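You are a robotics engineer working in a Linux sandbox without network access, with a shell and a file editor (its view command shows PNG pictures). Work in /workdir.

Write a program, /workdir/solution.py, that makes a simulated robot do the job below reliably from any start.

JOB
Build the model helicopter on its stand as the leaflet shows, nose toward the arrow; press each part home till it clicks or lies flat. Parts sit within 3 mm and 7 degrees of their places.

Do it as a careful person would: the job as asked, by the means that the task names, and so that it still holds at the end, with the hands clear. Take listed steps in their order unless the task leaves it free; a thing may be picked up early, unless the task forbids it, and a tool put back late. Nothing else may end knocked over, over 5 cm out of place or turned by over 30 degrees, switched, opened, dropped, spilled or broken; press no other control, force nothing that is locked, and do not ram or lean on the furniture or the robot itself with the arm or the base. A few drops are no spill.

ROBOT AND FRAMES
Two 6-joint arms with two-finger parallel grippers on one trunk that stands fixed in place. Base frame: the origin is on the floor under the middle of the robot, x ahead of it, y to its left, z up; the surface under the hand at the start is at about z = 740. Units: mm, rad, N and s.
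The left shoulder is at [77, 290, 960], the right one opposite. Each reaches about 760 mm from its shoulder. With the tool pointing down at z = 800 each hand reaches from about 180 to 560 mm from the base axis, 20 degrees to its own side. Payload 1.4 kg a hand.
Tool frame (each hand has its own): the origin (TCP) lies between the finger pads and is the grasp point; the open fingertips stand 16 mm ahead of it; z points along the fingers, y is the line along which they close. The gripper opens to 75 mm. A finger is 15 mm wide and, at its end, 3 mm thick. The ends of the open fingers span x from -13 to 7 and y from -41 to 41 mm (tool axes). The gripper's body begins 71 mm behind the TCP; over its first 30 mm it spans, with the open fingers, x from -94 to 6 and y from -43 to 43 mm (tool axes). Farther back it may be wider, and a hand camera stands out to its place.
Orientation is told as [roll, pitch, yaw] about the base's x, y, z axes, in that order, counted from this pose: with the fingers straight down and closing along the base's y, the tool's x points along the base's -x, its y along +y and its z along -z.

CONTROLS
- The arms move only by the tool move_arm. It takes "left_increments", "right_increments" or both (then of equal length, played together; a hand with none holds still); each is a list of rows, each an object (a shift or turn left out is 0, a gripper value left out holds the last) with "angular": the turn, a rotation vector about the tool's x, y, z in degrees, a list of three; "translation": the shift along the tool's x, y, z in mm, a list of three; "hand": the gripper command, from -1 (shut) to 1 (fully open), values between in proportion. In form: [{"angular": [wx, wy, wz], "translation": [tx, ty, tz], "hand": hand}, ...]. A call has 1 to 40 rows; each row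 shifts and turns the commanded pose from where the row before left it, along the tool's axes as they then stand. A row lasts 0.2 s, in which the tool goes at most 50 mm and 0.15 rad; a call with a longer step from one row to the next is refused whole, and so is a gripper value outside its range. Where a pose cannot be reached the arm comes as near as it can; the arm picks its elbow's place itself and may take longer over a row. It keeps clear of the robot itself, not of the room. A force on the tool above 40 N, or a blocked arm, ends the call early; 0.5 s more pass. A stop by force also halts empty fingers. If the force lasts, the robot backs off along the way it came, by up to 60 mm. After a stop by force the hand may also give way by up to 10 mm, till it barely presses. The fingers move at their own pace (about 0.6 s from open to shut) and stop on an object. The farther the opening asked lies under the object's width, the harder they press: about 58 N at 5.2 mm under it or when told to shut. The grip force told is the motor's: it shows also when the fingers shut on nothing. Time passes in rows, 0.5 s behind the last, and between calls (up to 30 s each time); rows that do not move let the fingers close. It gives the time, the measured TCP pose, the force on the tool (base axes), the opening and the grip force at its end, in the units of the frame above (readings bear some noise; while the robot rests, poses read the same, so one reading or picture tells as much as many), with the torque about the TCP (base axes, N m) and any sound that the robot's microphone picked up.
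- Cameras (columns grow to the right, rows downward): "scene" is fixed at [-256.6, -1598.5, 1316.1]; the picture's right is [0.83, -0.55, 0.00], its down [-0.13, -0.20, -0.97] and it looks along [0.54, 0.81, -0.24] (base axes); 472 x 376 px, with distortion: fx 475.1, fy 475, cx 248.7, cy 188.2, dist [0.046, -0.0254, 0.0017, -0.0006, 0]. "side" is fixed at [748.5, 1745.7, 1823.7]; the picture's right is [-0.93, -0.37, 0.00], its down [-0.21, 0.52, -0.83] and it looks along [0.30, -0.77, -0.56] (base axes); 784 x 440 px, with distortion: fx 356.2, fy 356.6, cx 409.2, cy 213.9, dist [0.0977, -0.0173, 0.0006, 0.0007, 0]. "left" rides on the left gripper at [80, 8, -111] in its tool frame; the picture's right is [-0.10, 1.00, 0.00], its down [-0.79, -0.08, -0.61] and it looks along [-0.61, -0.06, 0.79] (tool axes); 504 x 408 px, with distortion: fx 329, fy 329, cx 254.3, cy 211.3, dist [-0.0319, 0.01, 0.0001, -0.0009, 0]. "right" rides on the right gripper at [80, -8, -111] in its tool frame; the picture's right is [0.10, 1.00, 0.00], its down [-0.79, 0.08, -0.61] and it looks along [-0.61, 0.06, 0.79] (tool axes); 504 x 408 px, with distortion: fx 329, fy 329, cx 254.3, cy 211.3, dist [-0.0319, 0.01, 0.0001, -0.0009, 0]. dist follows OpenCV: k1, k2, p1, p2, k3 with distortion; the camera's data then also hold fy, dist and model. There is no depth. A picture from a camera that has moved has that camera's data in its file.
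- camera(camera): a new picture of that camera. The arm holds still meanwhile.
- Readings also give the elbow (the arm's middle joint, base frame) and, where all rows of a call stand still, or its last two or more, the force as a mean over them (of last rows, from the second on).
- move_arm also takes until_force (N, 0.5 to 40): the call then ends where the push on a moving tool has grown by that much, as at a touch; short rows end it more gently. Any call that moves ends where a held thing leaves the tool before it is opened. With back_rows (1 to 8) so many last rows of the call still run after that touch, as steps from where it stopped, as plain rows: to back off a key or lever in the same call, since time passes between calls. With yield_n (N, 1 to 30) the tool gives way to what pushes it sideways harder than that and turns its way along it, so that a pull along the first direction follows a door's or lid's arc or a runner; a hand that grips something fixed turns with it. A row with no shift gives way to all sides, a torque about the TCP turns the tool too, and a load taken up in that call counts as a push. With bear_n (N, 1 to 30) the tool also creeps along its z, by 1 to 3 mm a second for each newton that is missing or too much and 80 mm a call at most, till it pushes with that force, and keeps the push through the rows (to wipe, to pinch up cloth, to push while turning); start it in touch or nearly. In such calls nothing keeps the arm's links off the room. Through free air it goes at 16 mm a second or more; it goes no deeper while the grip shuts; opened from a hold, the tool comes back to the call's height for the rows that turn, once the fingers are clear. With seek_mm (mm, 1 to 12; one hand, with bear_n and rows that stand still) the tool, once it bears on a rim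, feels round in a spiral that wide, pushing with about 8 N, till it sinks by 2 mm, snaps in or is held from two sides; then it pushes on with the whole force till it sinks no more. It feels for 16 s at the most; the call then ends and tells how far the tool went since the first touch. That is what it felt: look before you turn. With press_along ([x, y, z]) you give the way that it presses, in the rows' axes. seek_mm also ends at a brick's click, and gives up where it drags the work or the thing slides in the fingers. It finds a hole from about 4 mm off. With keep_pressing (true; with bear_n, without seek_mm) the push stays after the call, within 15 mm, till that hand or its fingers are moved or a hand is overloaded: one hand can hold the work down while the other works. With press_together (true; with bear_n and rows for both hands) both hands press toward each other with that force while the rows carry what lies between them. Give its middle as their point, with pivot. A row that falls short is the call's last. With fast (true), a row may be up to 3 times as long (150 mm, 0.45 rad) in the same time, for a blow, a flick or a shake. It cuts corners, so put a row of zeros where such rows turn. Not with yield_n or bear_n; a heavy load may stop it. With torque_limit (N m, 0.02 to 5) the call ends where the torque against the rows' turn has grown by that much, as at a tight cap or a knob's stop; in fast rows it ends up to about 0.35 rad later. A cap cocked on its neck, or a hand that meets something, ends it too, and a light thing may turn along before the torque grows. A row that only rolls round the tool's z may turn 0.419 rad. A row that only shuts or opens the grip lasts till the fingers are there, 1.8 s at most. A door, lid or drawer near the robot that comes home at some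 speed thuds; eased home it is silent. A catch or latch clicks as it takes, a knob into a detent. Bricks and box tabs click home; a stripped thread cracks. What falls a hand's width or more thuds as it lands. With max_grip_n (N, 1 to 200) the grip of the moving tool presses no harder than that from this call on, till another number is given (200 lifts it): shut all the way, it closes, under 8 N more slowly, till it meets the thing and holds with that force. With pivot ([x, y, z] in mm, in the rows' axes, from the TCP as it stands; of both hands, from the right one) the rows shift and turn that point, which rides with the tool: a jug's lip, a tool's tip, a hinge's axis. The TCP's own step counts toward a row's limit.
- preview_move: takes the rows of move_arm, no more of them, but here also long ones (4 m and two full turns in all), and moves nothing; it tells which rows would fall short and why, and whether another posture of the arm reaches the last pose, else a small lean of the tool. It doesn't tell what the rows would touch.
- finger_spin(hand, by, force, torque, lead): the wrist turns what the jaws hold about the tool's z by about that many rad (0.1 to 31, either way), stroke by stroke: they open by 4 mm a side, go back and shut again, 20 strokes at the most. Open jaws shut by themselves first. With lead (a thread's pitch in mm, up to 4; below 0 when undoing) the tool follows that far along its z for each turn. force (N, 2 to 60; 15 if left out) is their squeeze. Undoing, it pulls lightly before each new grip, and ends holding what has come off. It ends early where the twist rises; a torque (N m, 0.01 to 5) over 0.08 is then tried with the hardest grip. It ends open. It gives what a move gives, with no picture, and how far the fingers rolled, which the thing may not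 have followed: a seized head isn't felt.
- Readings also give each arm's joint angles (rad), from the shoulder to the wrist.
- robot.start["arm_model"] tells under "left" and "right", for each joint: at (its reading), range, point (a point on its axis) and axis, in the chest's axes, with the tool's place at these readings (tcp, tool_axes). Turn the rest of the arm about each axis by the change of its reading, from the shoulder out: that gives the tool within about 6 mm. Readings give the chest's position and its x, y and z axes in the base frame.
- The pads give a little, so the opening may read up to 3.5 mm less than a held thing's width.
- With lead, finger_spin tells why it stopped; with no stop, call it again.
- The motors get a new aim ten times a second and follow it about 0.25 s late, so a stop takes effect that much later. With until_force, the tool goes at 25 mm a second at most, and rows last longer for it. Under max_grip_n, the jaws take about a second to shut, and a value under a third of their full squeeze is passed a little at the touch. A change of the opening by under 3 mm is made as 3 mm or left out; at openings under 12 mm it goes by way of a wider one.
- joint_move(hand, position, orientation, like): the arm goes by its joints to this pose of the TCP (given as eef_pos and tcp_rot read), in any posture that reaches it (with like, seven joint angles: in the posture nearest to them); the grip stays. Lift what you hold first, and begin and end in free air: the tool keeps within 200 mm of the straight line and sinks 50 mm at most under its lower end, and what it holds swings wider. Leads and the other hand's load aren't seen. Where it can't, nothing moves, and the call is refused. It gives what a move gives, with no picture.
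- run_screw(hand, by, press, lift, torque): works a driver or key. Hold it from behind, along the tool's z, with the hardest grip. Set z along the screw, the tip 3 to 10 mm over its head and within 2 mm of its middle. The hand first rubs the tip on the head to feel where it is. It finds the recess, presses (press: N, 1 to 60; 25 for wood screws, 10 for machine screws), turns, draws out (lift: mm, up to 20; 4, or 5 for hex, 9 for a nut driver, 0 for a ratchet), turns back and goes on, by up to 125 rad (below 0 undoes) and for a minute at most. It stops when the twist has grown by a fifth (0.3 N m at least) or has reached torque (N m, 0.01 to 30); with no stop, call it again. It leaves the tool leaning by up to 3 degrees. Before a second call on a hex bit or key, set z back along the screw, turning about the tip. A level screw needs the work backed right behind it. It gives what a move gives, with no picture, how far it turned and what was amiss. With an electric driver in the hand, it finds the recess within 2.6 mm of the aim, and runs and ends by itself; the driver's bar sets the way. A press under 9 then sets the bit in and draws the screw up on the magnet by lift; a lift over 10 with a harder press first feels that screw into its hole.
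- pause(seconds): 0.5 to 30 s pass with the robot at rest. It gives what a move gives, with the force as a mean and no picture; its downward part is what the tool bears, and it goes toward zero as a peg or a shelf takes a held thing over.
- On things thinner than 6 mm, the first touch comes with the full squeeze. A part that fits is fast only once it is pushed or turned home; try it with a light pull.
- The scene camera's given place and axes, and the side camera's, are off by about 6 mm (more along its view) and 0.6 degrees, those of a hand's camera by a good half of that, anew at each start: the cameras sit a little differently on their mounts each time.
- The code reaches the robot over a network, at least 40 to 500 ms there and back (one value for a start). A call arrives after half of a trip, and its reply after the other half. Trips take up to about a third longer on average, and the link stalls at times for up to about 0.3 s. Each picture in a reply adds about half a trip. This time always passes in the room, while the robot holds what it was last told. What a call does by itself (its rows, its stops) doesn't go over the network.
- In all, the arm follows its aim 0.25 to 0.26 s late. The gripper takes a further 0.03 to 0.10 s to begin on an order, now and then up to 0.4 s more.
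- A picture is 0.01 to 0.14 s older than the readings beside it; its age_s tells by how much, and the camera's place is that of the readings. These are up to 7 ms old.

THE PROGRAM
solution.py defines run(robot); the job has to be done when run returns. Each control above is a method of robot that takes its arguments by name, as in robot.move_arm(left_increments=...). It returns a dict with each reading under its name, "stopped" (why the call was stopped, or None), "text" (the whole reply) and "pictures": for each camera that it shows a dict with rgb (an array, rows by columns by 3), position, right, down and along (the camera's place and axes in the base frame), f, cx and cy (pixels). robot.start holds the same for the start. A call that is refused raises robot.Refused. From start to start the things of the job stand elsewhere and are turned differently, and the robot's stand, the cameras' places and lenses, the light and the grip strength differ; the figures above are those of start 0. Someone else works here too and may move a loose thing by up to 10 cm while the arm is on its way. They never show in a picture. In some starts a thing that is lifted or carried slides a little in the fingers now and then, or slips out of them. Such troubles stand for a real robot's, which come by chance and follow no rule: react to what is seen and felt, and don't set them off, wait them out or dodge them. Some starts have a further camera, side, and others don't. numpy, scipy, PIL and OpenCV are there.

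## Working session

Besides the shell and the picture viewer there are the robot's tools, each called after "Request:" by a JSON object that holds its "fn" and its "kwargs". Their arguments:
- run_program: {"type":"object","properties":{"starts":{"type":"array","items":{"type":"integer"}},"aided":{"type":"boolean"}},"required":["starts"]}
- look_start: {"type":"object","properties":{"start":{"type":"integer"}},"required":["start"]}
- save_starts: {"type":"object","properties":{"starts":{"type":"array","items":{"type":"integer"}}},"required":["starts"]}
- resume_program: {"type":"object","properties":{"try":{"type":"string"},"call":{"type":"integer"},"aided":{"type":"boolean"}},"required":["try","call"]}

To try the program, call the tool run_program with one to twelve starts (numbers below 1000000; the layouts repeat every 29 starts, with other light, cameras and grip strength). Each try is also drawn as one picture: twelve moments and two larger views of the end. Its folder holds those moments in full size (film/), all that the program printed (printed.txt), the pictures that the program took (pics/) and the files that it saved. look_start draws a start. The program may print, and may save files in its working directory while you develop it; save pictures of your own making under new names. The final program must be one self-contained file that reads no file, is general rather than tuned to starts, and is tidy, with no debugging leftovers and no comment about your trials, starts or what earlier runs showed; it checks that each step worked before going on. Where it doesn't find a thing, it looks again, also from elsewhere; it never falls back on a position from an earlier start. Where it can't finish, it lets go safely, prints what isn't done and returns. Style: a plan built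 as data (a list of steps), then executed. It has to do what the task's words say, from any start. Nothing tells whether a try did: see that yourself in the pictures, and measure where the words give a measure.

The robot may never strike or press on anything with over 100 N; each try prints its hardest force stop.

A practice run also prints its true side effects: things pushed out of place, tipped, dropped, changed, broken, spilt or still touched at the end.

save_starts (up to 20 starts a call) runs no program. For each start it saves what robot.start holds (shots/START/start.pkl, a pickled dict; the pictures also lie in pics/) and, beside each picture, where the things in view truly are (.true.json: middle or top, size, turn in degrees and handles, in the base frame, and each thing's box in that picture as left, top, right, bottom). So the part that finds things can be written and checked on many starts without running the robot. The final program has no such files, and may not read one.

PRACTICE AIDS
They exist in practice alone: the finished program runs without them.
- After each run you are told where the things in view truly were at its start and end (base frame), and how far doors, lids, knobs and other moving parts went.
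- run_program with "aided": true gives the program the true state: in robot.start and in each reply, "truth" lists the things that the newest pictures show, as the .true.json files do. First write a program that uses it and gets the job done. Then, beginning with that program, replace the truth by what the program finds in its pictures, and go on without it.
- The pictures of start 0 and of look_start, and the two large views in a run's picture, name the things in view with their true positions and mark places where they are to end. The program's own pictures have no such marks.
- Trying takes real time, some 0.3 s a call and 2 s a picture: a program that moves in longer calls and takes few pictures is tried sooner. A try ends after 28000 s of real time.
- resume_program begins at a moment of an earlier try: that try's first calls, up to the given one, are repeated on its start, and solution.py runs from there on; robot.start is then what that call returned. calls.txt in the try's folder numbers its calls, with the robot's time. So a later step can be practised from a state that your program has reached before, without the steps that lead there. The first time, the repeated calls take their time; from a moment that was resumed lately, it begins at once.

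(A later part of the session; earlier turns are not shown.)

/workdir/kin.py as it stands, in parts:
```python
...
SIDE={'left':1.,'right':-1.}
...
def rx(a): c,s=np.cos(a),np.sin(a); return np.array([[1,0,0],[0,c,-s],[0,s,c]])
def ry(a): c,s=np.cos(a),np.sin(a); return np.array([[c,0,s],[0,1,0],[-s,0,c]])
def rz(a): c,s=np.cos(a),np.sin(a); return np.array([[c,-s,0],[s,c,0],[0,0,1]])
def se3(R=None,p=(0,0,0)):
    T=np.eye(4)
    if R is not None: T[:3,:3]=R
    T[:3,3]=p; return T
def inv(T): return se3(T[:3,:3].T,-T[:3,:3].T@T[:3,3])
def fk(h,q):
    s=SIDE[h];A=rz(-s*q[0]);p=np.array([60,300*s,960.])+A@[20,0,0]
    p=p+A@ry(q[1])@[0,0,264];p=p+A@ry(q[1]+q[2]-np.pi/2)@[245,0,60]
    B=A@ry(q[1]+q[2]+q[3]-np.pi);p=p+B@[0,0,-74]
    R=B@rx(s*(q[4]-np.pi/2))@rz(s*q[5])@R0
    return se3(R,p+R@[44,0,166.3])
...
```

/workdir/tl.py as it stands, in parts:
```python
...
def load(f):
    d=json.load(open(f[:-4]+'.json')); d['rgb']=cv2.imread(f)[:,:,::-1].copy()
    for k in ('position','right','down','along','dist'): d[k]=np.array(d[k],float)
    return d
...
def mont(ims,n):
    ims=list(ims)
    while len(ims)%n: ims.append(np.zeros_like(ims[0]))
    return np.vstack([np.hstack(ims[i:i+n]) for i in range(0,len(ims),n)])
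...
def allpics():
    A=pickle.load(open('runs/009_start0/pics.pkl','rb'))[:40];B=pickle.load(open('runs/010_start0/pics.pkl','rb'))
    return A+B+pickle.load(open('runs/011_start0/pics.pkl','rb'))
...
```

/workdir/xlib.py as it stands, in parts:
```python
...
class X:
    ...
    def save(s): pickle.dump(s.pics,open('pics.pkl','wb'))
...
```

```bash
cd /workdir; cat > geo.py <<'E'
import cv2
import numpy as np
from scipy.spatial import ConvexHull
from kin import *


def move(T, P):
    return np.asarray(P, float) @ T[:3, :3].T + T[:3, 3]


def unit(v):
    v = np.asarray(v, float)
    return v / np.maximum(np.linalg.norm(v, axis=-1, keepdims=True), 1e-12)


def twist(x):
    """Pose from a rotation vector x[:3] and a shift x[3:]."""
    return se3(cv2.Rodrigues(np.array(x[:3], float))[0], x[3:])


def untwist(T):
    return np.r_[Ro.from_matrix(T[:3, :3]).as_rotvec(), T[:3, 3]]


def box(x0, x1, y0, y1, z0, z1, bevel=0.0):
    mid = np.array([x0 + x1, y0 + y1, z0 + z1]) / 2
    half = np.abs([x1 - x0, y1 - y0, z1 - z0]) / 2 - bevel
    return np.array([mid + half * (i, j, k) for i in (-1, 1) for j in (-1, 1) for k in (-1, 1)])


def circle(r, z, x=0.0, y=0.0, n=24):
    a = np.arange(n) * 2 * np.pi / n
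    r *= 1 + 0.5 * (1 - np.cos(np.pi / n))
    return np.c_[x + r * np.cos(a), y + r * np.sin(a), np.full(n, z)]


def rect(x0, x1, y0, y1, z):
    return np.array([[x0, y0, z], [x1, y0, z], [x1, y1, z], [x0, y1, z]], float)


def drum(r, z0, z1, x=0.0, y=0.0):
    return np.vstack([circle(r, z0, x, y), circle(r, z1, x, y)])


def rod(a, b, r):
    a, b = np.array(a, float), np.array(b, float)
    w = unit(b - a)
    u = unit(np.cross(w, [0.0, 0.0, 1.0]))
    ring = circle(r, 0, n=12) @ np.array([u, np.cross(w, u), w])
    return np.vstack([a + ring, b + ring])


class Shape:
    """A rigid thing made of convex solids, with outlines drawn on their upper faces."""

    def __init__(self, solids, marks=(), step=1.5):
        self.vertices = np.vstack([v for v, _ in solids] + [v for v, _ in marks])
        self.solids, edges, skin, first = [], [], [], 0
        for index, (V, colour) in enumerate(solids):
            hull = ConvexHull(V)
            planes = hull.equations[np.unique(hull.equations.round(4), axis=0, return_index=True)[1]]
            mid = (V.min(0) + V.max(0)) / 2
            self.solids.append((planes, mid, np.linalg.norm(V - mid, axis=1).max(), V, colour))
            for f, (corners, neighbours) in enumerate(zip(hull.simplices, hull.neighbors)):
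                n = hull.equations[f, :3]
                for k, g in enumerate(neighbours):
                    m = hull.equations[g, :3]
                    if g > f and n @ m < 0.9999:
                        edges.append((first + corners[k - 1], first + corners[k - 2], n, m, n @ m < 0.75, index))
            first += len(V)
        up = np.array([0.0, 0.0, 1.0])
        for V, colour in marks:
            edges += [(first + k, first + (k + 1) % len(V), up, up, True, -1) for k in range(len(V))]
            first += len(V)
        self.marks = list(marks)
        a, b, n, m, sharp, owner = (np.array(column) for column in zip(*edges))
        length = np.linalg.norm(self.vertices[b] - self.vertices[a], axis=1)
        count = np.maximum(1, np.round(length / step)).astype(int)
        e = np.repeat(np.arange(len(a)), count)
        t = np.concatenate([(np.arange(c) + 0.5) / c for c in count])[:, None]
        self.ends, self.share = (a[e], b[e]), t
        self.point = self.vertices[a[e]] * (1 - t) + self.vertices[b[e]] * t
        self.tangent = unit(self.vertices[b[e]] - self.vertices[a[e]])
        self.n, self.m, self.sharp, self.owner, self.length = n[e], m[e], sharp[e], owner[e], (length / count)[e]

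    def hit(self, eye, rays, grow=0.0):
        """Where eye + t * ray first enters the shape: t (inf for a miss), the solid and its face normal."""
        best, which, normal = np.full(len(rays), np.inf), np.full(len(rays), -1), np.zeros((len(rays), 3))
        way = unit(rays)
        for index, (planes, mid, radius, _, _) in enumerate(self.solids):
            to = mid - eye
            near = np.flatnonzero(to @ to - (way @ to) ** 2 < (radius + 2 * abs(grow)) ** 2)
            if not len(near):
                continue
            rate = rays[near] @ planes[:, :3].T
            t = (grow - planes[:, 3] - planes[:, :3] @ eye) / np.where(np.abs(rate) < 1e-9, 1e-9, rate)
            entries = np.where(rate < 0, t, -np.inf)
            face, enter = entries.argmax(1), entries.max(1)
            good = (enter < np.where(rate >= 0, t, np.inf).min(1)) & (enter > 0) & (enter < best[near])
            k = near[good]
            best[k], which[k], normal[k] = enter[good], index, planes[face[good], :3]
        return best, which, normal


class Picture:
    """A hand camera's picture, freed of distortion."""

    def __init__(self, data):
        self.K = np.array([[data["f"], 0, data["cx"]], [0, data.get("fy", data["f"]), data["cy"]], [0, 0, 1]])
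        self.f, self.c = np.diag(self.K)[:2], self.K[:2, 2]
        self.size = np.array(data["rgb"].shape[1::-1])
        maps = cv2.initUndistortRectifyMap(self.K, np.array(data.get("dist", [0] * 5), float), None, self.K,
                                           tuple(self.size), cv2.CV_32FC1)
        self.rgb = cv2.remap(data["rgb"].astype(np.float32), *maps, cv2.INTER_CUBIC, borderMode=cv2.BORDER_REPLICATE)
        self.smooth = cv2.GaussianBlur(self.rgb, (0, 0), 0.6)

    def project(self, X):
        return X[..., :2] / np.maximum(X[..., 2:], 1.0) * self.f + self.c

    def rays(self, uv):
        return np.c_[(np.asarray(uv, float) - self.c) / self.f, np.ones(len(uv))]

    def inside(self, uv, border=3):
        return ((uv > border) & (uv < self.size - 1 - border)).all(-1)


def sample(image, uv):
    uv = uv.astype(np.float32)
    return cv2.remap(image, uv[..., 0], uv[..., 1], cv2.INTER_LINEAR, borderMode=cv2.BORDER_REPLICATE)


def visible_edges(pic, shape, T, others=()):
    """Edge samples of a shape at pose T (camera frame) that the picture should show."""
    eye = inv(T)[:3, 3]
    back = eye - shape.point
    a, b = (back * shape.n).sum(1) > 0, (back * shape.m).sum(1) > 0
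    k = np.flatnonzero((a != b) | (shape.sharp & a & b))
    X = move(T, shape.point[k])
    keep = (X[:, 2] > 30) & pic.inside(pic.project(X))
    k, X = k[keep], X[keep]
    keep = shape.hit(eye, -back[k], -0.15)[0] > 0.999
    for other, pose, grow in others:
        keep &= other.hit(inv(pose)[:3, 3], X @ pose[:3, :3], grow)[0] > 0.999
    return k[keep], (a != b)[k[keep]]
E
cat > mdl.py <<'E'
from geo import *
D=dict(
 st=dict(l=89.7,w=51.7,h=11.7,rx=18,ry=34,rg=3.5,rw=3,rh=19,sx0=56,sx1=60,sw=6,sh=17,a0=-42,a1=-62,a2=-80,aw=4,ah=10),
 ge=dict(x0=-55.5,x1=55.5,y=34,r=3,px=38,py=15,pz0=20,pz1=28,gx=28,gr=2.7,lx=31,ky=27,kz=18,lz=23,lr=2.2),
 fr=dict(x0=-107,x1=-40,x2=107,w0=23.5,w1=16,h=8,t0=-97,t1=-43,tw=20,th=13,i0=-93,i1=-46,iw=12.5,c=3,m=28,mr=13,mi=10.3,mh=16,br=7,bh=36,bi=3.6,rc=58,rl=11.5,rw=14.5,rh=14,rt=3,tc=90,tl=12,tw2=12,th2=18,tt=3),
 mo=dict(r=9.5,z0=3,z1=26,pr=4.3,z2=35,r0=9.3),
 sh=dict(r=3,z0=29,z1=34,gr=23,hr=6.5,hz=41,top=107),
 ta=dict(bl=9,bw=9,bh=30,bz=22,r=3,end=121,f0=85,f1=100,fu0=105,fu1=116,fu=50,fd0=103,fd1=112,fd=2,fb=108,h0=62,h1=82,h2=74,h3=82,hw=20,hz=25.5),
 ro=dict(r=8,h=14,z=11,i=3.3,x1=30,w0=4,w1=11,w2=7,l=134,t=0.7,p=0.12),
 fl=dict(r=8,h=18,z=13,rr=1.2,w0=56,w1=72,wr=3.3),
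 ca=dict(x=46.5,w0=23.5,h0=43,w1=23.5,h1=43,w2=23,h2=39,w3=21,h3=33,w4=16,h4=23,w5=9,h5=14,w6=2,h6=7,b4=0,b5=1,b6=4,e=2.6),
 ba=dict(l=22.6,w=11.6,h=17.6),re=dict(l=7.7,w=10.7,h=17.7,a=4.5,b=5),sw=dict(r=12.4,h=11.9,i=3.3),sp=dict(r=7.4,h=17.9,i=3.6),bl=dict(l=24.6,w=19.6,h=29.6,i=3.5))
class NS:
    def __init__(s,d): s.__dict__.update(d)
def parts(D,name):
    if name=='stand':
        d=NS(D['st']);S=[(box(-d.l,d.l,-d.w,d.w,0,d.h),'slate')]
        for s in (-1,1):
            for t in (-1,1):
                S+=[(box(-d.rx,d.rx,s*d.ry+t*d.rg,s*d.ry+t*(d.rg+d.rw),d.h,d.rh),'dark'),(box(t*d.sx0,t*d.sx1,s*d.ry-d.sw,s*d.ry+d.sw,d.h,d.sh),'dark')]
        A=[(d.a0,d.aw),(d.a1,d.aw),(d.a1,d.ah),(d.a2,0),(d.a1,-d.ah),(d.a1,-d.aw),(d.a0,-d.aw)]
        return S,[(np.c_[A,[12.0]*7],'yellow')]
    if name=='gear':
        d=NS(D['ge']);S=[(box(-d.px,d.px,-d.py,d.py,d.pz0,d.pz1),'white')]
        for s in (-1,1):
            S+=[(rod((d.x0,s*d.y,3),(d.x1,s*d.y,3),d.r),'white'),(drum(d.gr,d.pz1,33,s*d.gx),'white')]
            for t in (-1,1): S+=[(rod((t*d.lx,s*d.y,3),(t*d.lx,s*d.ky,d.kz),d.lr),'white'),(rod((t*d.lx,s*d.ky,d.kz),(t*d.lx,s*14,d.lz),d.lr),'white')]
        return S,[]
    if name=='frame':
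        d=NS(D['fr']);S=[(box(d.x0,d.x1,-d.w0,d.w0,0,d.h),'dark'),(box(d.x1,d.x2,-d.w1,d.w1,0,d.h),'dark'),(box(d.t0,d.t1,-d.tw,d.tw,d.h,d.th),'dark'),
          (drum(d.mr,d.h,d.mh,d.c-d.m),'metal'),(drum(d.mr,d.h,d.mh,d.c+d.m),'metal'),(drum(d.br,d.h,d.bh,d.c),'metal'),
          (box(d.rc-d.rl,d.rc+d.rl,-d.rw,d.rw,d.h,d.rh),'metal'),(box(d.tc-d.tl,d.tc+d.tl,-d.tw2,d.tw2,d.h,d.th2),'metal')]
        return S,[(rect(d.i0,d.i1,-d.iw,d.iw,d.th),'dark'),(circle(d.mi,d.mh,d.c-d.m),'dark'),(circle(d.mi,d.mh,d.c+d.m),'dark'),(circle(d.bi,d.bh,d.c),'dark'),
          (rect(d.rc-d.rl+d.rt,d.rc+d.rl-d.rt,d.rt-d.rw,d.rw-d.rt,d.rh),'dark'),(rect(d.tc-d.tl+d.tt,d.tc+d.tl-d.tt,d.tt-d.tw2,d.tw2-d.tt,d.th2),'dark')]
    if name=='motor':
        d=NS(D['mo']);return [(drum(d.r0,0,d.z0),'dark'),(drum(d.r,d.z0,d.z1),'metal'),(drum(d.pr,d.z1,d.z2),'gold')],[]
    if name=='shaft':
        d=NS(D['sh']);return [(drum(d.r,0,d.z0),'metal'),(drum(d.gr,d.z0,d.z1),'white'),(drum(d.hr,d.z1,d.hz),'white'),(drum(d.r,d.hz,d.top),'metal')],[]
    if name=='tail':
        d=NS(D['ta'])
        fin=lambda P:np.array([[x,y,z] for x,z in P for y in (-.7,.7)])
        return [(box(-d.bl,d.bl,-d.bw,d.bw,0,d.bh),'dark'),(rod((d.bl,0,d.bz),(d.end,0,d.bz),d.r),'metal'),(fin([(d.f0,d.bz),(d.fu0,d.fu),(d.fu1,d.fu),(d.fb,d.bz)]),'red'),(fin([(d.f0,d.bz),(d.fd0,d.fd),(d.fd1,d.fd),(d.fb,d.bz)]),'red'),
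           (np.array([[x,y,d.hz+z] for x,y in [(d.h0,0),(d.h2,d.hw),(d.h3,d.hw),(d.h3,-d.hw),(d.h2,-d.hw)] for z in (-.7,.7)]),'red')],[]
    if name in('lower','upper'):
        d=NS(D['ro']);c='dark' if name=='lower' else 'red';S=[(drum(d.r,0,d.h),c)];p=d.p*(1 if name=='upper' else -1)
        for s in (-1,1): S.append((np.array([[s*x,s*y,d.z+p*y+z] for x,w in ((7,d.w0),(d.x1,d.w1),(d.l,d.w2)) for y in (-w,w) for z in (-d.t,d.t)]),c))
        return S,[(circle(d.i,d.h),'dark')]
    if name=='flybar':
        d=NS(D['fl']);return [(drum(d.r,0,d.h),'metal')]+[x for s in (-1,1) for x in ((rod((s*7,0,d.z),(s*d.w0,0,d.z),d.rr),'metal'),(rod((s*d.w0,0,d.z),(s*d.w1,0,d.z),d.wr),'dark'))],[]
    if name=='canopy':
        d=NS(D['ca']);a=np.linspace(0,np.pi,15);V=[]
        for i,x in enumerate((d.x,25,8,-9,-26,-39,-d.x)):
            w,h,b=D['ca'][f'w{i}'],D['ca'][f'h{i}'],D['ca'].get(f'b{i}',0)
            V.append(np.c_[np.full(15,x),w*np.sign(np.cos(a))*np.abs(np.cos(a))**(2/d.e),b+(h-b)*np.abs(np.sin(a))**(2/d.e)])
        return [(np.vstack(V),'red')],[]
    if name=='battery': d=NS(D['ba']);return [(box(-d.l,d.l,-d.w,d.w,0,d.h),'blue')],[]
    if name=='receiver': d=NS(D['re']);return [(box(-d.l,d.l,-d.w,d.w,0,d.h),'green')],[(rect(-d.a,d.a,-d.b,d.b,18.),'dark')]
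    if name=='swash': d=NS(D['sw']);return [(drum(d.r,0,d.h),'blue')],[(circle(d.i,d.h),'dark')]
    if name=='spacer': d=NS(D['sp']);return [(drum(d.r,0,d.h),'gold')],[(circle(d.i,d.h),'dark')]
    if name=='block': d=NS(D['bl']);return [(box(-d.l,d.l,-d.w,d.w,0,d.h),'brown')],[(circle(d.i,d.h),'dark')]
KEY=dict(stand='st',gear='ge',frame='fr',motor='mo',shaft='sh',tail='ta',lower='ro',upper='ro',flybar='fl',canopy='ca',battery='ba',receiver='re',swash='sw',spacer='sp',block='bl')
NAME={'building stand':'stand','flight battery':'battery','swashplate':'swash','lower rotor':'lower','upper rotor':'upper','rotor spacer':'spacer','landing gear':'gear','helicopter frame':'frame','main shaft':'shaft','tail boom':'tail','shaft block':'block','motor':'motor','receiver':'receiver','canopy':'canopy','flybar':'flybar'}
def draw(pic,items,k=2,col=(255,0,255),roi=None):
    im=cv2.resize((255*(np.clip(pic.rgb[:,:,::-1],0,255)/255)**.75).astype(np.uint8),None,fx=k,fy=k,interpolation=cv2.INTER_CUBIC)
    for i,(s,T) in enumerate(items):
        idx,_=visible_edges(pic,s,T,[(a,b,0) for j,(a,b) in enumerate(items) if j!=i])
        for u in pic.project(move(T,s.point[idx])): cv2.circle(im,tuple(((u+.5)*k*16-8).astype(int)),10,col,-1,cv2.LINE_AA,4)
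    if roi is not None: x,y,w,h=[int(v*k) for v in roi];im=im[y:y+h,x:x+w]
    return im[::-1,::-1].copy()
E
cat > cal0.py <<'E'
from tl import *
from mdl import *
from scipy.optimize import least_squares
np.set_printoptions(precision=2,suppress=True,linewidth=200)
L=allpics()
CAM={'left':twist([-0.4959,-0.5483,1.603,80.1,8.2,-110.8]),'right':twist([-0.5327,-0.4844,1.4168,80.4,-7.9,-112.2])}
def grav(q):
    a=q[1];b=q[1]+q[2]-np.pi/2-0.24;c=q[1]+q[2]+q[3]-np.pi
    t4=-np.sin(c);t3=np.cos(b)+0.3*t4;t2=np.sin(a)+0.6*t3
    return np.array([0,t2,t3,t4,np.cos(c)*np.sin(q[4]-np.pi/2),0])
def campose(p,x): return fk(p['hand'],p['q']+x[:6]+x[12:18]*grav(p['q']))@CAM[p['hand']]@twist(x[6:12])
if __name__=='__main__':
  for h in SIDE:
    obs=[]
    for p in L:
        if p['hand']!=h: continue
        pic=Picture(p);r,g,b=cv2.split(pic.smooth+1)
        ms={'blue':(b>1.4*r)&(b>1.15*g),'green':(g>1.2*r)&(g>1.2*b),'yellow':(g>.75*r)&(b<.45*g)&(g>120),'gold':(b<.3*g)&(g<.75*r)&(g>.45*r)}
        C=campose(p,np.zeros(18))
        for t in p['truth']:
            n=NAME.get(t['name']);m={'swash':'blue','battery':'blue','receiver':'green','stand':'yellow','spacer':'gold'}.get(n)
            if not m: continue
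            P=np.array(t['centre'],float)
            if n=='stand': P+=[0,60,3]
            X=move(inv(C),P);u=pic.project(X)
            if X[2]<50 or not pic.inside(u,25): continue
            k,lab,st,cen=cv2.connectedComponentsWithStats(cv2.morphologyEx(ms[m].astype(np.uint8),cv2.MORPH_CLOSE,np.ones((3,3))))
            c=[i for i in range(1,k) if np.linalg.norm(cen[i]-u)<45 and st[i,4]>120*(329/X[2])**2]
            if c: obs.append((p,P,cen[max(c,key=lambda i:st[i,4])],pic))
    def res(x): return np.r_[np.ravel([pic.project(move(inv(campose(p,x)),P))-u for p,P,u,pic in obs]),x[6:9]/0.01,x[9:12]/4,x[12:]/0.03]
    x=np.zeros(18);print(h,len(obs),np.median(np.abs(res(x))))
    for fs in (8,2): x=least_squares(res,x,loss='cauchy',f_scale=fs,x_scale=[.01]*9+[3]*3+[.01]*6).x
    r=res(x);print(np.degrees(x[:6]),np.degrees(x[6:9]),x[9:12],np.degrees(x[12:]),np.percentile(np.abs(r),[50,70,80]))
    np.save(f'cal_{h}.npy',x)
E
python3 cal0.py
```

```text
left 67 4.410341682413247
[ 0.74 -3.56  3.09 -0.66  1.83  0.79] [-0.4   0.35  0.22] [ 0.64 -4.8   5.83] [ 0.    1.37 -1.48  1.71 -0.4   0.  ] [1.71 3.41 4.28]
right 33 8.644207599423297
[ 0.31  1.83 -4.42  2.49  2.31  0.56] [0.22 0.52 0.3 ] [ 1.03 -4.91  8.1 ] [-0.   -0.54  3.16  0.25  1.65  0.  ] [1.08 2.42 4.15]
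```

```bash
cd /workdir; cat > ba.py <<'E'
import sys,os,copy
from cal0 import *
import mdl
def finger(w,s):
    V=[[x,y,z] for x,y,z in [(7,0,16),(-9,0,16),(7,3,16),(-9,3,16),(7,0,-62),(7,34,-62),(-75,0,-62),(-75,30,-62),(7,12,-10)]]
    return np.array([[x,s*(w/2+y),z] for x,y,z in V],float)
def hand(w): return Shape([(finger(w,1),'dark'),(finger(w,-1),'dark'),(box(-100,8,-90,90,-100,-58),'dark')],step=50)
def truth_pose(t):
    n=NAME[t['name']];c=np.array(t['centre'],float);R=rz(np.radians(t['yaw']))
    if n in('motor','shaft'): R=R@ry(np.radians(t['tilt']));return se3(R,c-R@[0,0,t['size'][2]/2])
    if n=='tail': R=R@rx(t.get('roll',1)*np.radians(t['tilt']));return se3(R,c-R@[56,0,25])
    return se3(R,[c[0],c[1],740])
def find(pic,shape,T,others,reach):
    k,sil=visible_edges(pic,shape,T,others)
    if len(k)<4: return None
    X=move(T,shape.point[k]);uv=pic.project(X);d=pic.project(X+shape.tangent[k]@T[:3,:3].T)-uv;t=unit(d);n=t[:,::-1]*[1,-1]
    s=np.arange(-reach-1.5,reach+1.51,0.5)
    P=uv[:,None]+s[:,None]*n[:,None]
    I=sum(sample(pic.smooth,P+a*t[:,None]) for a in (-1,0,1))/3
    g=np.linalg.norm(I[:,2:]-I[:,:-2],axis=2);s=s[1:-1];lum=(I[:,2:]+I[:,:-2]).mean(2)/2
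    peak=(g[:,1:-1]>=g[:,2:])&(g[:,1:-1]>g[:,:-2]);rel=(g/(lum+25))[:,1:-1]
    sc=peak*rel/(rel+0.15)*np.exp(-0.5*(s[1:-1]/(0.7*reach))**2);j=sc.argmax(1)+1;i=np.arange(len(k))
    a,b,c=g[i,j-1],g[i,j],g[i,j+1];off=s[j]+0.25*(a-c)/np.minimum(a-2*b+c,-1e-6)
    r=rel[i,j-1]*peak[i,j-1];w=r*r/(r*r+0.08**2)*np.minimum(np.linalg.norm(d,axis=1)*shape.length[k]/3,1)
    return k,X,n,np.clip(off,-reach-1,reach+1),w
def jac(pic,X,n):
    a=n*pic.f/X[:,2:];return np.c_[a,-(a*X[:,:2]).sum(1)/X[:,2]]
def skew(v): return np.array([[0,-v[2],v[1]],[v[2],0,-v[0]],[-v[1],v[0],0]])
if __name__=='__main__':
    use=[i for i,p in enumerate(L) if p['tag'] not in('grip',) and i!=20]
    pics={i:Picture(L[i]) for i in use};H={i:hand(L[i]['w']) for i in use}
    if os.path.exists('state.pkl'): D,C,O,xs=pickle.load(open('state.pkl','rb'))
    else:
        D=mdl.D;xs={h:np.load(f'cal_{h}.npy') for h in SIDE};C={i:campose(L[i],xs[L[i]['hand']]) for i in use};O={}
    for k,v in mdl.D.items():
        for a in v: D.setdefault(k,{}).setdefault(a,v[a])
    exec(os.environ.get('SET',''))
    seen={};O0={}
    for i in use:
        seen[i]=[]
        for t in L[i]['truth']:
            if t['name'] not in NAME: continue
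            key=(NAME[t['name']],)+tuple(t['centre'][:2]);O0[key]=truth_pose(t);O.setdefault(key,O0[key]);seen[i].append(key)
    keys=list(O0);FIX={'st':['l','w'],'fr':['x0','x2'],'ro':['l'],'ca':['x']}
    free=[(k,a) for k in D for a in D[k] if a not in FIX.get(k,[])]
    for reach,dims in eval(sys.argv[1]):
        S={n:Shape(*parts(D,n),step=2) for n in KEY};dV={}
        for n in KEY:
            dV[n]=[]
            for j,(k,a) in enumerate(free):
                if k==KEY[n] and dims:
                    E=copy.deepcopy(D);E[k][a]+=0.01;so,ma=parts(E,n);dV[n].append((j,(np.vstack([v for v,_ in so+ma])-S[n].vertices)/0.01))
        nc,no=len(use)*6,len(keys)*6;N=nc+no+len(free);A=np.zeros((N,N));b=np.zeros(N);stats={}
        for ci,i in enumerate(use):
            p=L[i];pic=pics[i];Ci=inv(C[i]);tool=inv(CAM[p['hand']]@twist(xs[p['hand']][6:12]))
            vis=[k for k in seen[i] if 40<(Ci@O[k])[2,3]<450 and pic.inside(pic.project((Ci@O[k])[:3,3]),-120)]
            for key in vis:
                n=key[0];T=Ci@O[key];f=find(pic,S[n],T,[(H[i],tool,2.5)]+[(S[k[0]],Ci@O[k],0) for k in vis if k!=key],reach)
                if f is None: continue
                k,X,nr,off,w=f;w=w/(1+(off/(0.35*reach))**2)/0.5**2/4
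                g=jac(pic,X,nr);gp=g@T[:3,:3];P=S[n].point[k];a0,a1=S[n].ends;sh=S[n].share[k]
                J=np.c_[-np.cross(X,g),-g,np.cross(P,gp),gp,np.array([(gp*(d[a0[k]]*(1-sh)+d[a1[k]]*sh)).sum(1) for j,d in dV[n]]).reshape(-1,len(k)).T]
                idx=np.r_[ci*6+np.arange(6),nc+keys.index(key)*6+np.arange(6),[nc+no+j for j,d in dV[n]]].astype(int)
                A[np.ix_(idx,idx)]+=J.T@(J*w[:,None]);b[idx]+=J.T@(w*off);stats.setdefault(n,[]).append(np.abs(off))
            e=untwist(Ci@campose(p,xs[p['hand']]));W=1/np.array([.012]*3+[2.5]*3)**2;s=slice(ci*6,ci*6+6);A[s,s]+=np.diag(W);b[s]+=W*e
        info={i:A[c*6:c*6+6,c*6:c*6+6].copy() for c,i in enumerate(use)}
        for j,key in enumerate(keys):
            e=untwist(inv(O[key])@O0[key]);s=slice(nc+j*6,nc+j*6+6)
            sg=[.05]*3+[2]*3 if key[0] in('motor','shaft','tail') else [.0003,.0003,.005,.35,.35,.02]
            if key[0] in('frame','gear','canopy'): sg[3]=.6
            W=1/np.array(sg)**2;A[s,s]+=np.diag(W);b[s]+=W*e
        A[nc+no:,nc+no:]+=np.eye(len(free))*1.
        x=np.linalg.solve(A,b)
        for ci,i in enumerate(use): C[i]=C[i]@twist(x[ci*6:ci*6+6])
        for j,key in enumerate(keys): O[key]=O[key]@twist(x[nc+j*6:nc+j*6+6])
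        for j,(k,a) in enumerate(free): D[k][a]+=x[nc+no+j]
        out=[]
        for h in SIDE:
            I=[i for i in use if L[i]['hand']==h];W={i:np.linalg.cholesky(np.linalg.inv(np.linalg.inv(info[i])+np.diag([.002]*3+[.4]*3)**2)).T for i in I}
            res=lambda y:np.r_[np.ravel([W[i]@untwist(inv(C[i])@campose(L[i],y)) for i in I]),y[6:9]/.01,y[9:12]/4,y[12:]/.03]
            xs[h]=least_squares(res,xs[h],loss='cauchy',x_scale=[.01]*9+[3]*3+[.01]*6,max_nfev=5).x;out.append(np.median(np.abs(res(xs[h]))))
        print(reach,dims,np.array(out),' '.join(f'{n}:{np.median(np.concatenate(v)):.2f}' for n,v in stats.items()),flush=True)
    pickle.dump((D,C,O,xs),open('state.pkl','wb'));pickle.dump((info,seen),open('info.pkl','wb'))
E
cat > ov.py <<'E'
from ba import *
D,C,O,xs=pickle.load(open('state.pkl','rb'));info,seen=pickle.load(open('info.pkl','rb'))
S={n:Shape(*parts(D,n),step=1.2) for n in KEY};ims=[]
k,w,h,cols=eval(sys.argv[2])
for i in eval(sys.argv[1]):
    i,x,y=i if isinstance(i,tuple) else (i,252,h/2+10)
    pic=Picture(L[i]);it=[(S[key[0]],inv(C[i])@O[key]) for key in seen[i]]
    im=draw(pic,it,k,(255,0,255),(int(x-w/2),int(y-h/2),w,h));cv2.putText(im,str(i),(5,20),0,.6,(0,0,0),2);ims.append(im)
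cv2.imwrite('v/a.png',mont(ims,cols))
E
time python3 ba.py "[(10,0),(8,0),(6,0),(6,0),(5,0)]"; python3 ov.py "[7,10,17,19,26,31,42,45,47,74,78,81,85,89,91,93]" "1.25,300,220,4"
```

```text
10 0 [1.56 1.22] stand:2.41 swash:1.96 motor:2.86 tail:2.95 flybar:2.43 shaft:2.85 block:3.14 spacer:1.95 upper:2.10 receiver:1.83 frame:2.13 lower:2.01 battery:1.92 gear:2.15 canopy:2.52
8 0 [1.93 1.81] stand:1.66 swash:1.05 motor:2.05 tail:2.21 flybar:1.42 shaft:2.28 block:1.72 spacer:1.33 upper:1.49 receiver:1.23 frame:1.57 lower:1.61 battery:0.97 gear:1.42 canopy:1.51
6 0 [2.23 1.92] stand:1.28 swash:0.60 motor:1.49 tail:1.77 flybar:1.10 shaft:1.73 spacer:0.85 upper:1.23 receiver:0.94 frame:1.18 block:1.04 lower:1.44 battery:0.82 gear:0.99 canopy:1.26
6 0 [2.27 2.15] stand:1.15 swash:0.43 motor:1.55 tail:1.65 flybar:0.97 shaft:1.69 spacer:0.71 upper:1.16 receiver:0.81 frame:1.09 block:0.92 lower:1.37 battery:0.76 gear:0.76 canopy:1.19
5 0 [2.15 2.34] stand:0.98 swash:0.38 motor:1.28 tail:1.42 flybar:0.82 shaft:1.45 upper:1.10 receiver:0.57 frame:0.96 block:0.70 spacer:0.63 lower:1.22 battery:0.71 gear:0.71 canopy:1.07
real	0m9.853s
user	0m9.699s
sys	0m0.659s
```

View /workdir/v/a.png

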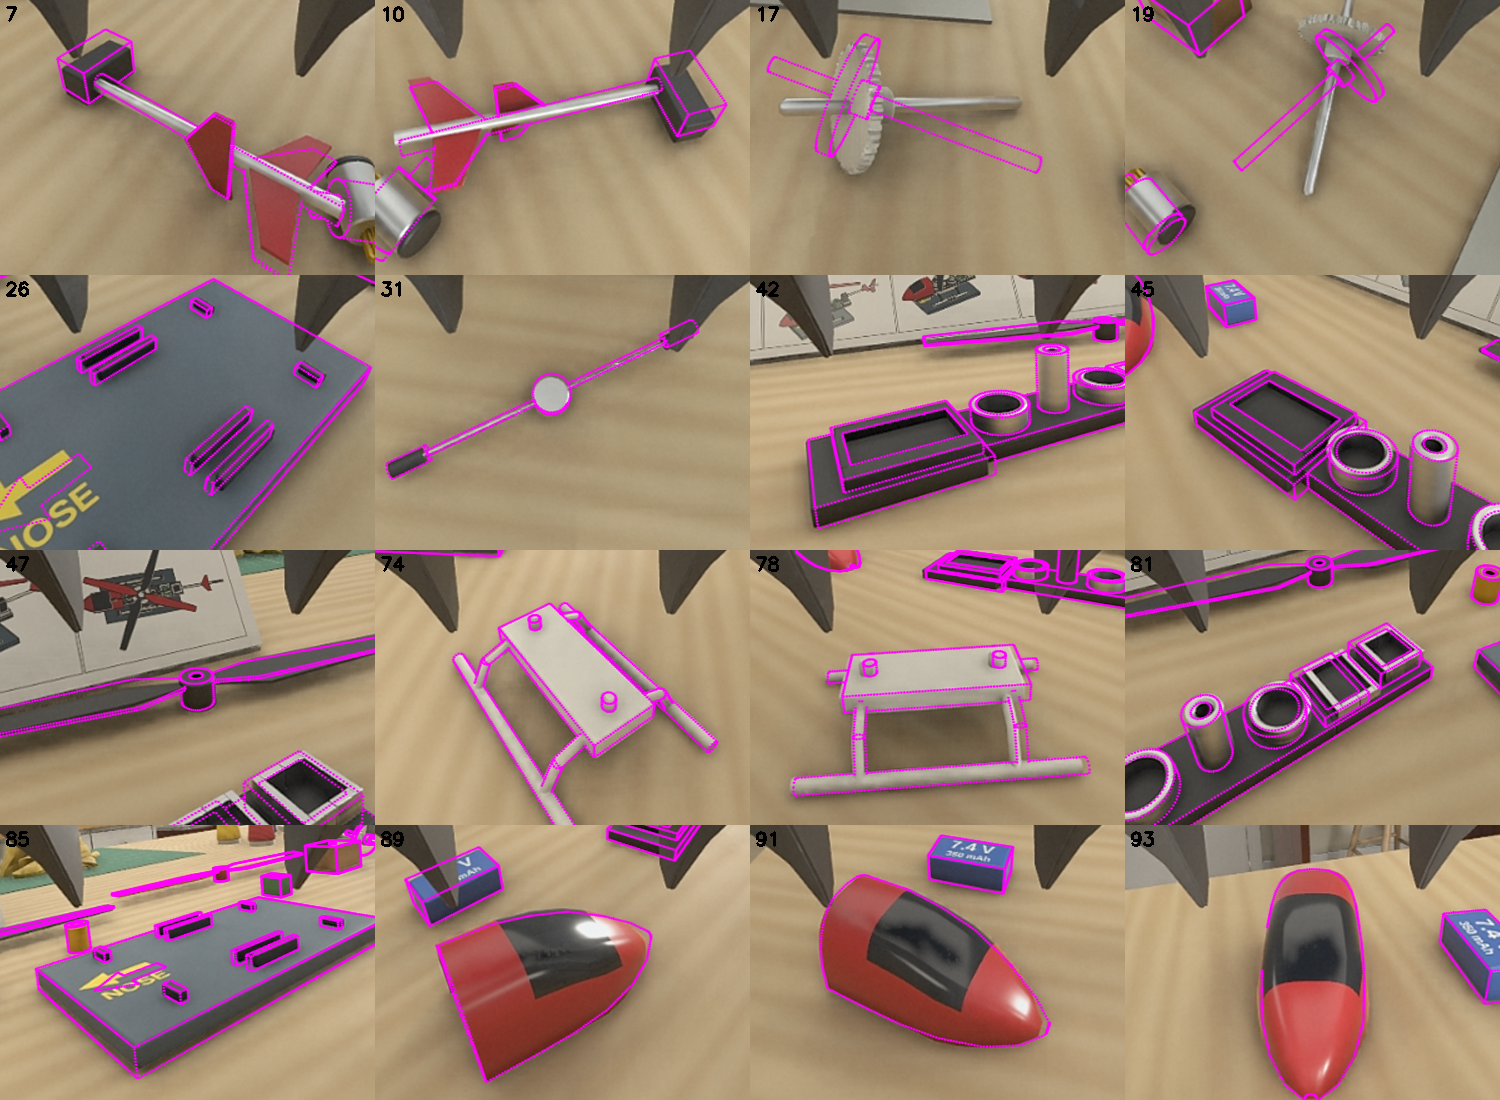

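```bash
cd /workdir; python3 - <<'E'
s=open('ba.py').read()
s=s.replace("    if n in('motor','shaft'): R=R@ry","    if n=='shaft': R=rz(np.radians(186))\n    if n in('motor','shaft'): R=R@ry")
s=s.replace("if t['name'] not in NAME: continue","if t['name'] not in NAME or t['centre'][2]==750: continue")
open('ba.py','w').write(s)
s=open('mdl.py').read()
s=s.replace("aw=4,ah=10)","aw=3.5,ah=9,ay=-5)").replace("return S,[(np.c_[A,[12.0]*7],'yellow')]","return S,[(np.c_[A,[12.0]*7]+[0,d.ay,0],'yellow')]").replace("bl=9,bw=9,bh=30","bl=8.5,bw=8,bh=30")
open('mdl.py','w').write(s)
E
rm state.pkl; python3 ba.py "[(10,0),(8,0),(6,0),(6,0),(5,0),(4,0),(4,0)]" | tail -1
cat > ortho.py <<'E'
from ba import *
D,C,O,xs=pickle.load(open('state.pkl','rb'))
def ortho(i,name,T,x0,x1,y0,y1,k):
    key=[q for q in O if q[0]==name][0 if name!='canopy' else 0];pic=Picture(L[i])
    u,v=np.meshgrid(np.arange(x0,x1,1/k),np.arange(y1,y0,-1/k))
    im=sample(pic.rgb,pic.project(move(inv(C[i])@O[key]@T,np.stack([u,v,0*u],-1))));im=(255*(np.clip(im[:,:,::-1],0,255)/255)**.65).astype(np.uint8).copy()
    for x in range(int(np.ceil(x0/10))*10,x1,10):
        for y in range(int(np.ceil(y0/10))*10,y1,10): cv2.drawMarker(im,(int((x-x0)*k),int((y1-y)*k)),(255,255,0) if x%50 and y%50 else (255,0,255),0,5)
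        cv2.putText(im,str(x),(int((x-x0)*k)-8,12),0,.35,(0,0,0),1)
    for y in range(int(np.ceil(y0/10))*10,y1,10): cv2.putText(im,str(y),(0,int((y1-y)*k)+3),0,.35,(0,0,0),1)
    return im
Z=lambda z:se3(None,[0,0,z]);XZ=se3(rx(np.pi/2))
def pack(rows):
    W=max(sum(i.shape[1] for i in r) for r in rows);out=[]
    for r in rows:
        h=max(i.shape[0] for i in r);x=np.hstack([np.pad(i,((0,h-i.shape[0]),(0,0),(0,0))) for i in r]);out.append(np.pad(x,((0,0),(0,W-x.shape[1]),(0,0))))
    cv2.imwrite('v/a.png',np.vstack(out))
if __name__=='__main__':
  pack([[ortho(27,'stand',Z(12),-95,-25,-45,45,4),ortho(8,'tail',XZ,-15,130,-8,58,4),ortho(10,'tail',XZ,-15,130,-8,58,4)],
   [ortho(48,'lower',Z(11),-60,140,-22,22,3.7),ortho(24,'upper',Z(11),-140,60,-22,22,3.7)],
   [ortho(81,'frame',Z(15),10,112,-25,25,5),ortho(17,'shaft',se3(ry(-np.pi/2)),-5,115,-27,27,4.5),ortho(14,'motor',se3(ry(-np.pi/2)),-5,42,-15,15,8)],
   [ortho(7,'tail',Z(25.5),55,95,-25,25,5),ortho(53,'canopy',XZ,-55,55,-5,50,4) if 0 else ortho(76,'gear',Z(28),-50,50,-25,25,5),ortho(78,'gear',se3(rx(np.pi/2),[0,-34,0]),-60,60,-5,30,5)]])
E
python3 ortho.py
```

```text
4 0 [1.97 2.4 ] stand:0.79 swash:0.32 motor:0.87 tail:1.21 flybar:0.65 shaft:1.25 upper:0.96 receiver:0.43 frame:0.86 block:0.52 spacer:0.53 lower:1.07 battery:0.64 gear:0.63 canopy:0.95
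```

View /workdir/v/a.png

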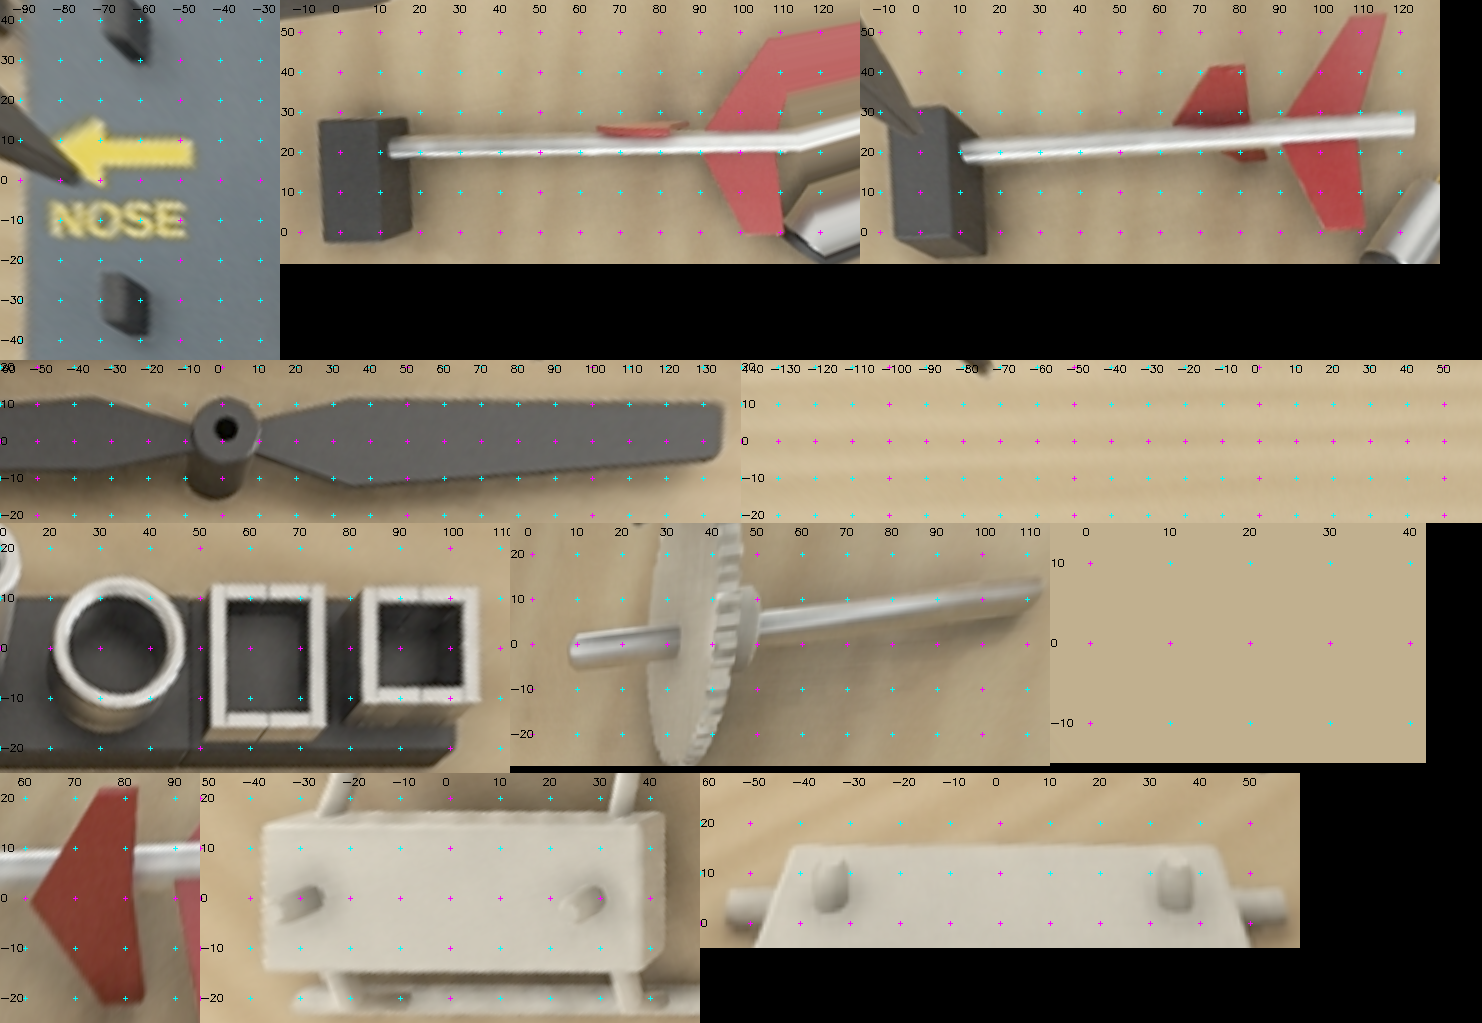

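```bash
cd /workdir; python3 - <<'E'
s=open('mdl.py').read()
s=s.replace("a0=-42,a1=-62,a2=-80,aw=3.5,ah=9,ay=-5","a0=-47,a1=-69,a2=-83,aw=3.3,ah=8.5,ay=7").replace("sx0=56,sx1=60,sw=6","sx0=56.5,sx1=61,sw=5")
s=s.replace("x1=30,w0=4,w1=11,w2=7,l=134,t=0.7,p=0.12","x1=34,w0=2.3,w1=11.5,w2=7.5,l=134,t=0.7,p=0.15,s=0,z2=11,p2=0.1,xr=8")
s=s.replace("[[s*x,s*y,d.z+p*y+z] for x,w in ((7,d.w0),(d.x1,d.w1),(d.l,d.w2)) for y in (-w,w) for z in (-d.t,d.t)]","[[s*x,s*(y+o),zz+pp*y+z] for x,w,o,zz,pp in ((7.5,d.w0,0,d.z,p),(d.x1,d.w1,0,d.z,p),(d.l,d.w2,d.s,d.z2,d.p2)) for y in (-w,w) for z in (-.7,.7)]")
s=s.replace("p=d.p*(1 if name=='upper' else -1)","p=d.p").replace("d=NS(D['ro']);c=","d=NS(D[KEY[name]]);c=").replace("upper='ro'","upper='ru'").replace("class NS:","D['ru']=dict(D['ro'])\nclass NS:")
s=s.replace("c=3,m=28","c=4,m=29").replace("rc=58,rl=11.5,rw=14.5,rh=14,rt=3,tc=90,tl=12,tw2=12,th2=18","rc=63.5,rl=11.5,rw=14.5,rh=14,rt=3,tc=92,tl=11.5,tw2=11.5,th2=18")
s=s.replace("z0=29,z1=34,gr=23,hr=6.5,hz=41","z0=24,z1=29,gr=23.3,hr=6.5,hz=37")
s=s.replace("bl=8.5,bw=8,bh=30,bz=22,r=3,end=121,f0=85,f1=100,fu0=105,fu1=116,fu=50,fd0=103,fd1=112,fd=2,fb=108,h0=62,h1=82,h2=74,h3=82,hw=20,hz=25.5","bl=8,bw=8,bh=30,bz=22,r=2.6,end=122,f0=89,fu0=106,fu1=115,fu=50,fd0=101,fd1=110,fd=0,fb=108,h0=60,h2=74,h3=82,hw=20,hz=25")
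s=s.replace("px=38,py=15","px=38,py=15,pc=0").replace("box(-d.px,d.px,-d.py","box(d.pc-d.px,d.pc+d.px,-d.py").replace("33,s*d.gx)","33,d.gc+s*d.gx)").replace("gx=28,","gx=28,gc=0,")
open('mdl.py','w').write(s)
s=open('ba.py').read()
s=s.replace("np.radians(186)","np.radians(189)").replace("[56,0,25]","[57,0,25]").replace("'ro':['l'],","'ro':['l'],'ru':['l'],")
open('ba.py','w').write(s)
E
rm state.pkl; python3 ba.py "[(10,0),(8,0),(6,0),(6,0),(5,0),(5,1),(5,1),(4,1),(4,1),(3,1),(3,1),(3,1),(2.5,1),(2,1),(2,1),(2,1)]" | tail -1;  python3 ov.py "[(7,252,130),10,14,17,19,(24,252,130),26,42,47,81,78,91]" "1.6,235,200,4"
```

```text
2 1 [0.73 2.29] stand:0.38 swash:0.25 motor:0.64 tail:0.44 flybar:0.43 shaft:0.83 block:0.35 upper:0.34 receiver:0.27 frame:0.27 lower:0.30 spacer:0.33 battery:0.24 gear:0.26 canopy:0.23
```

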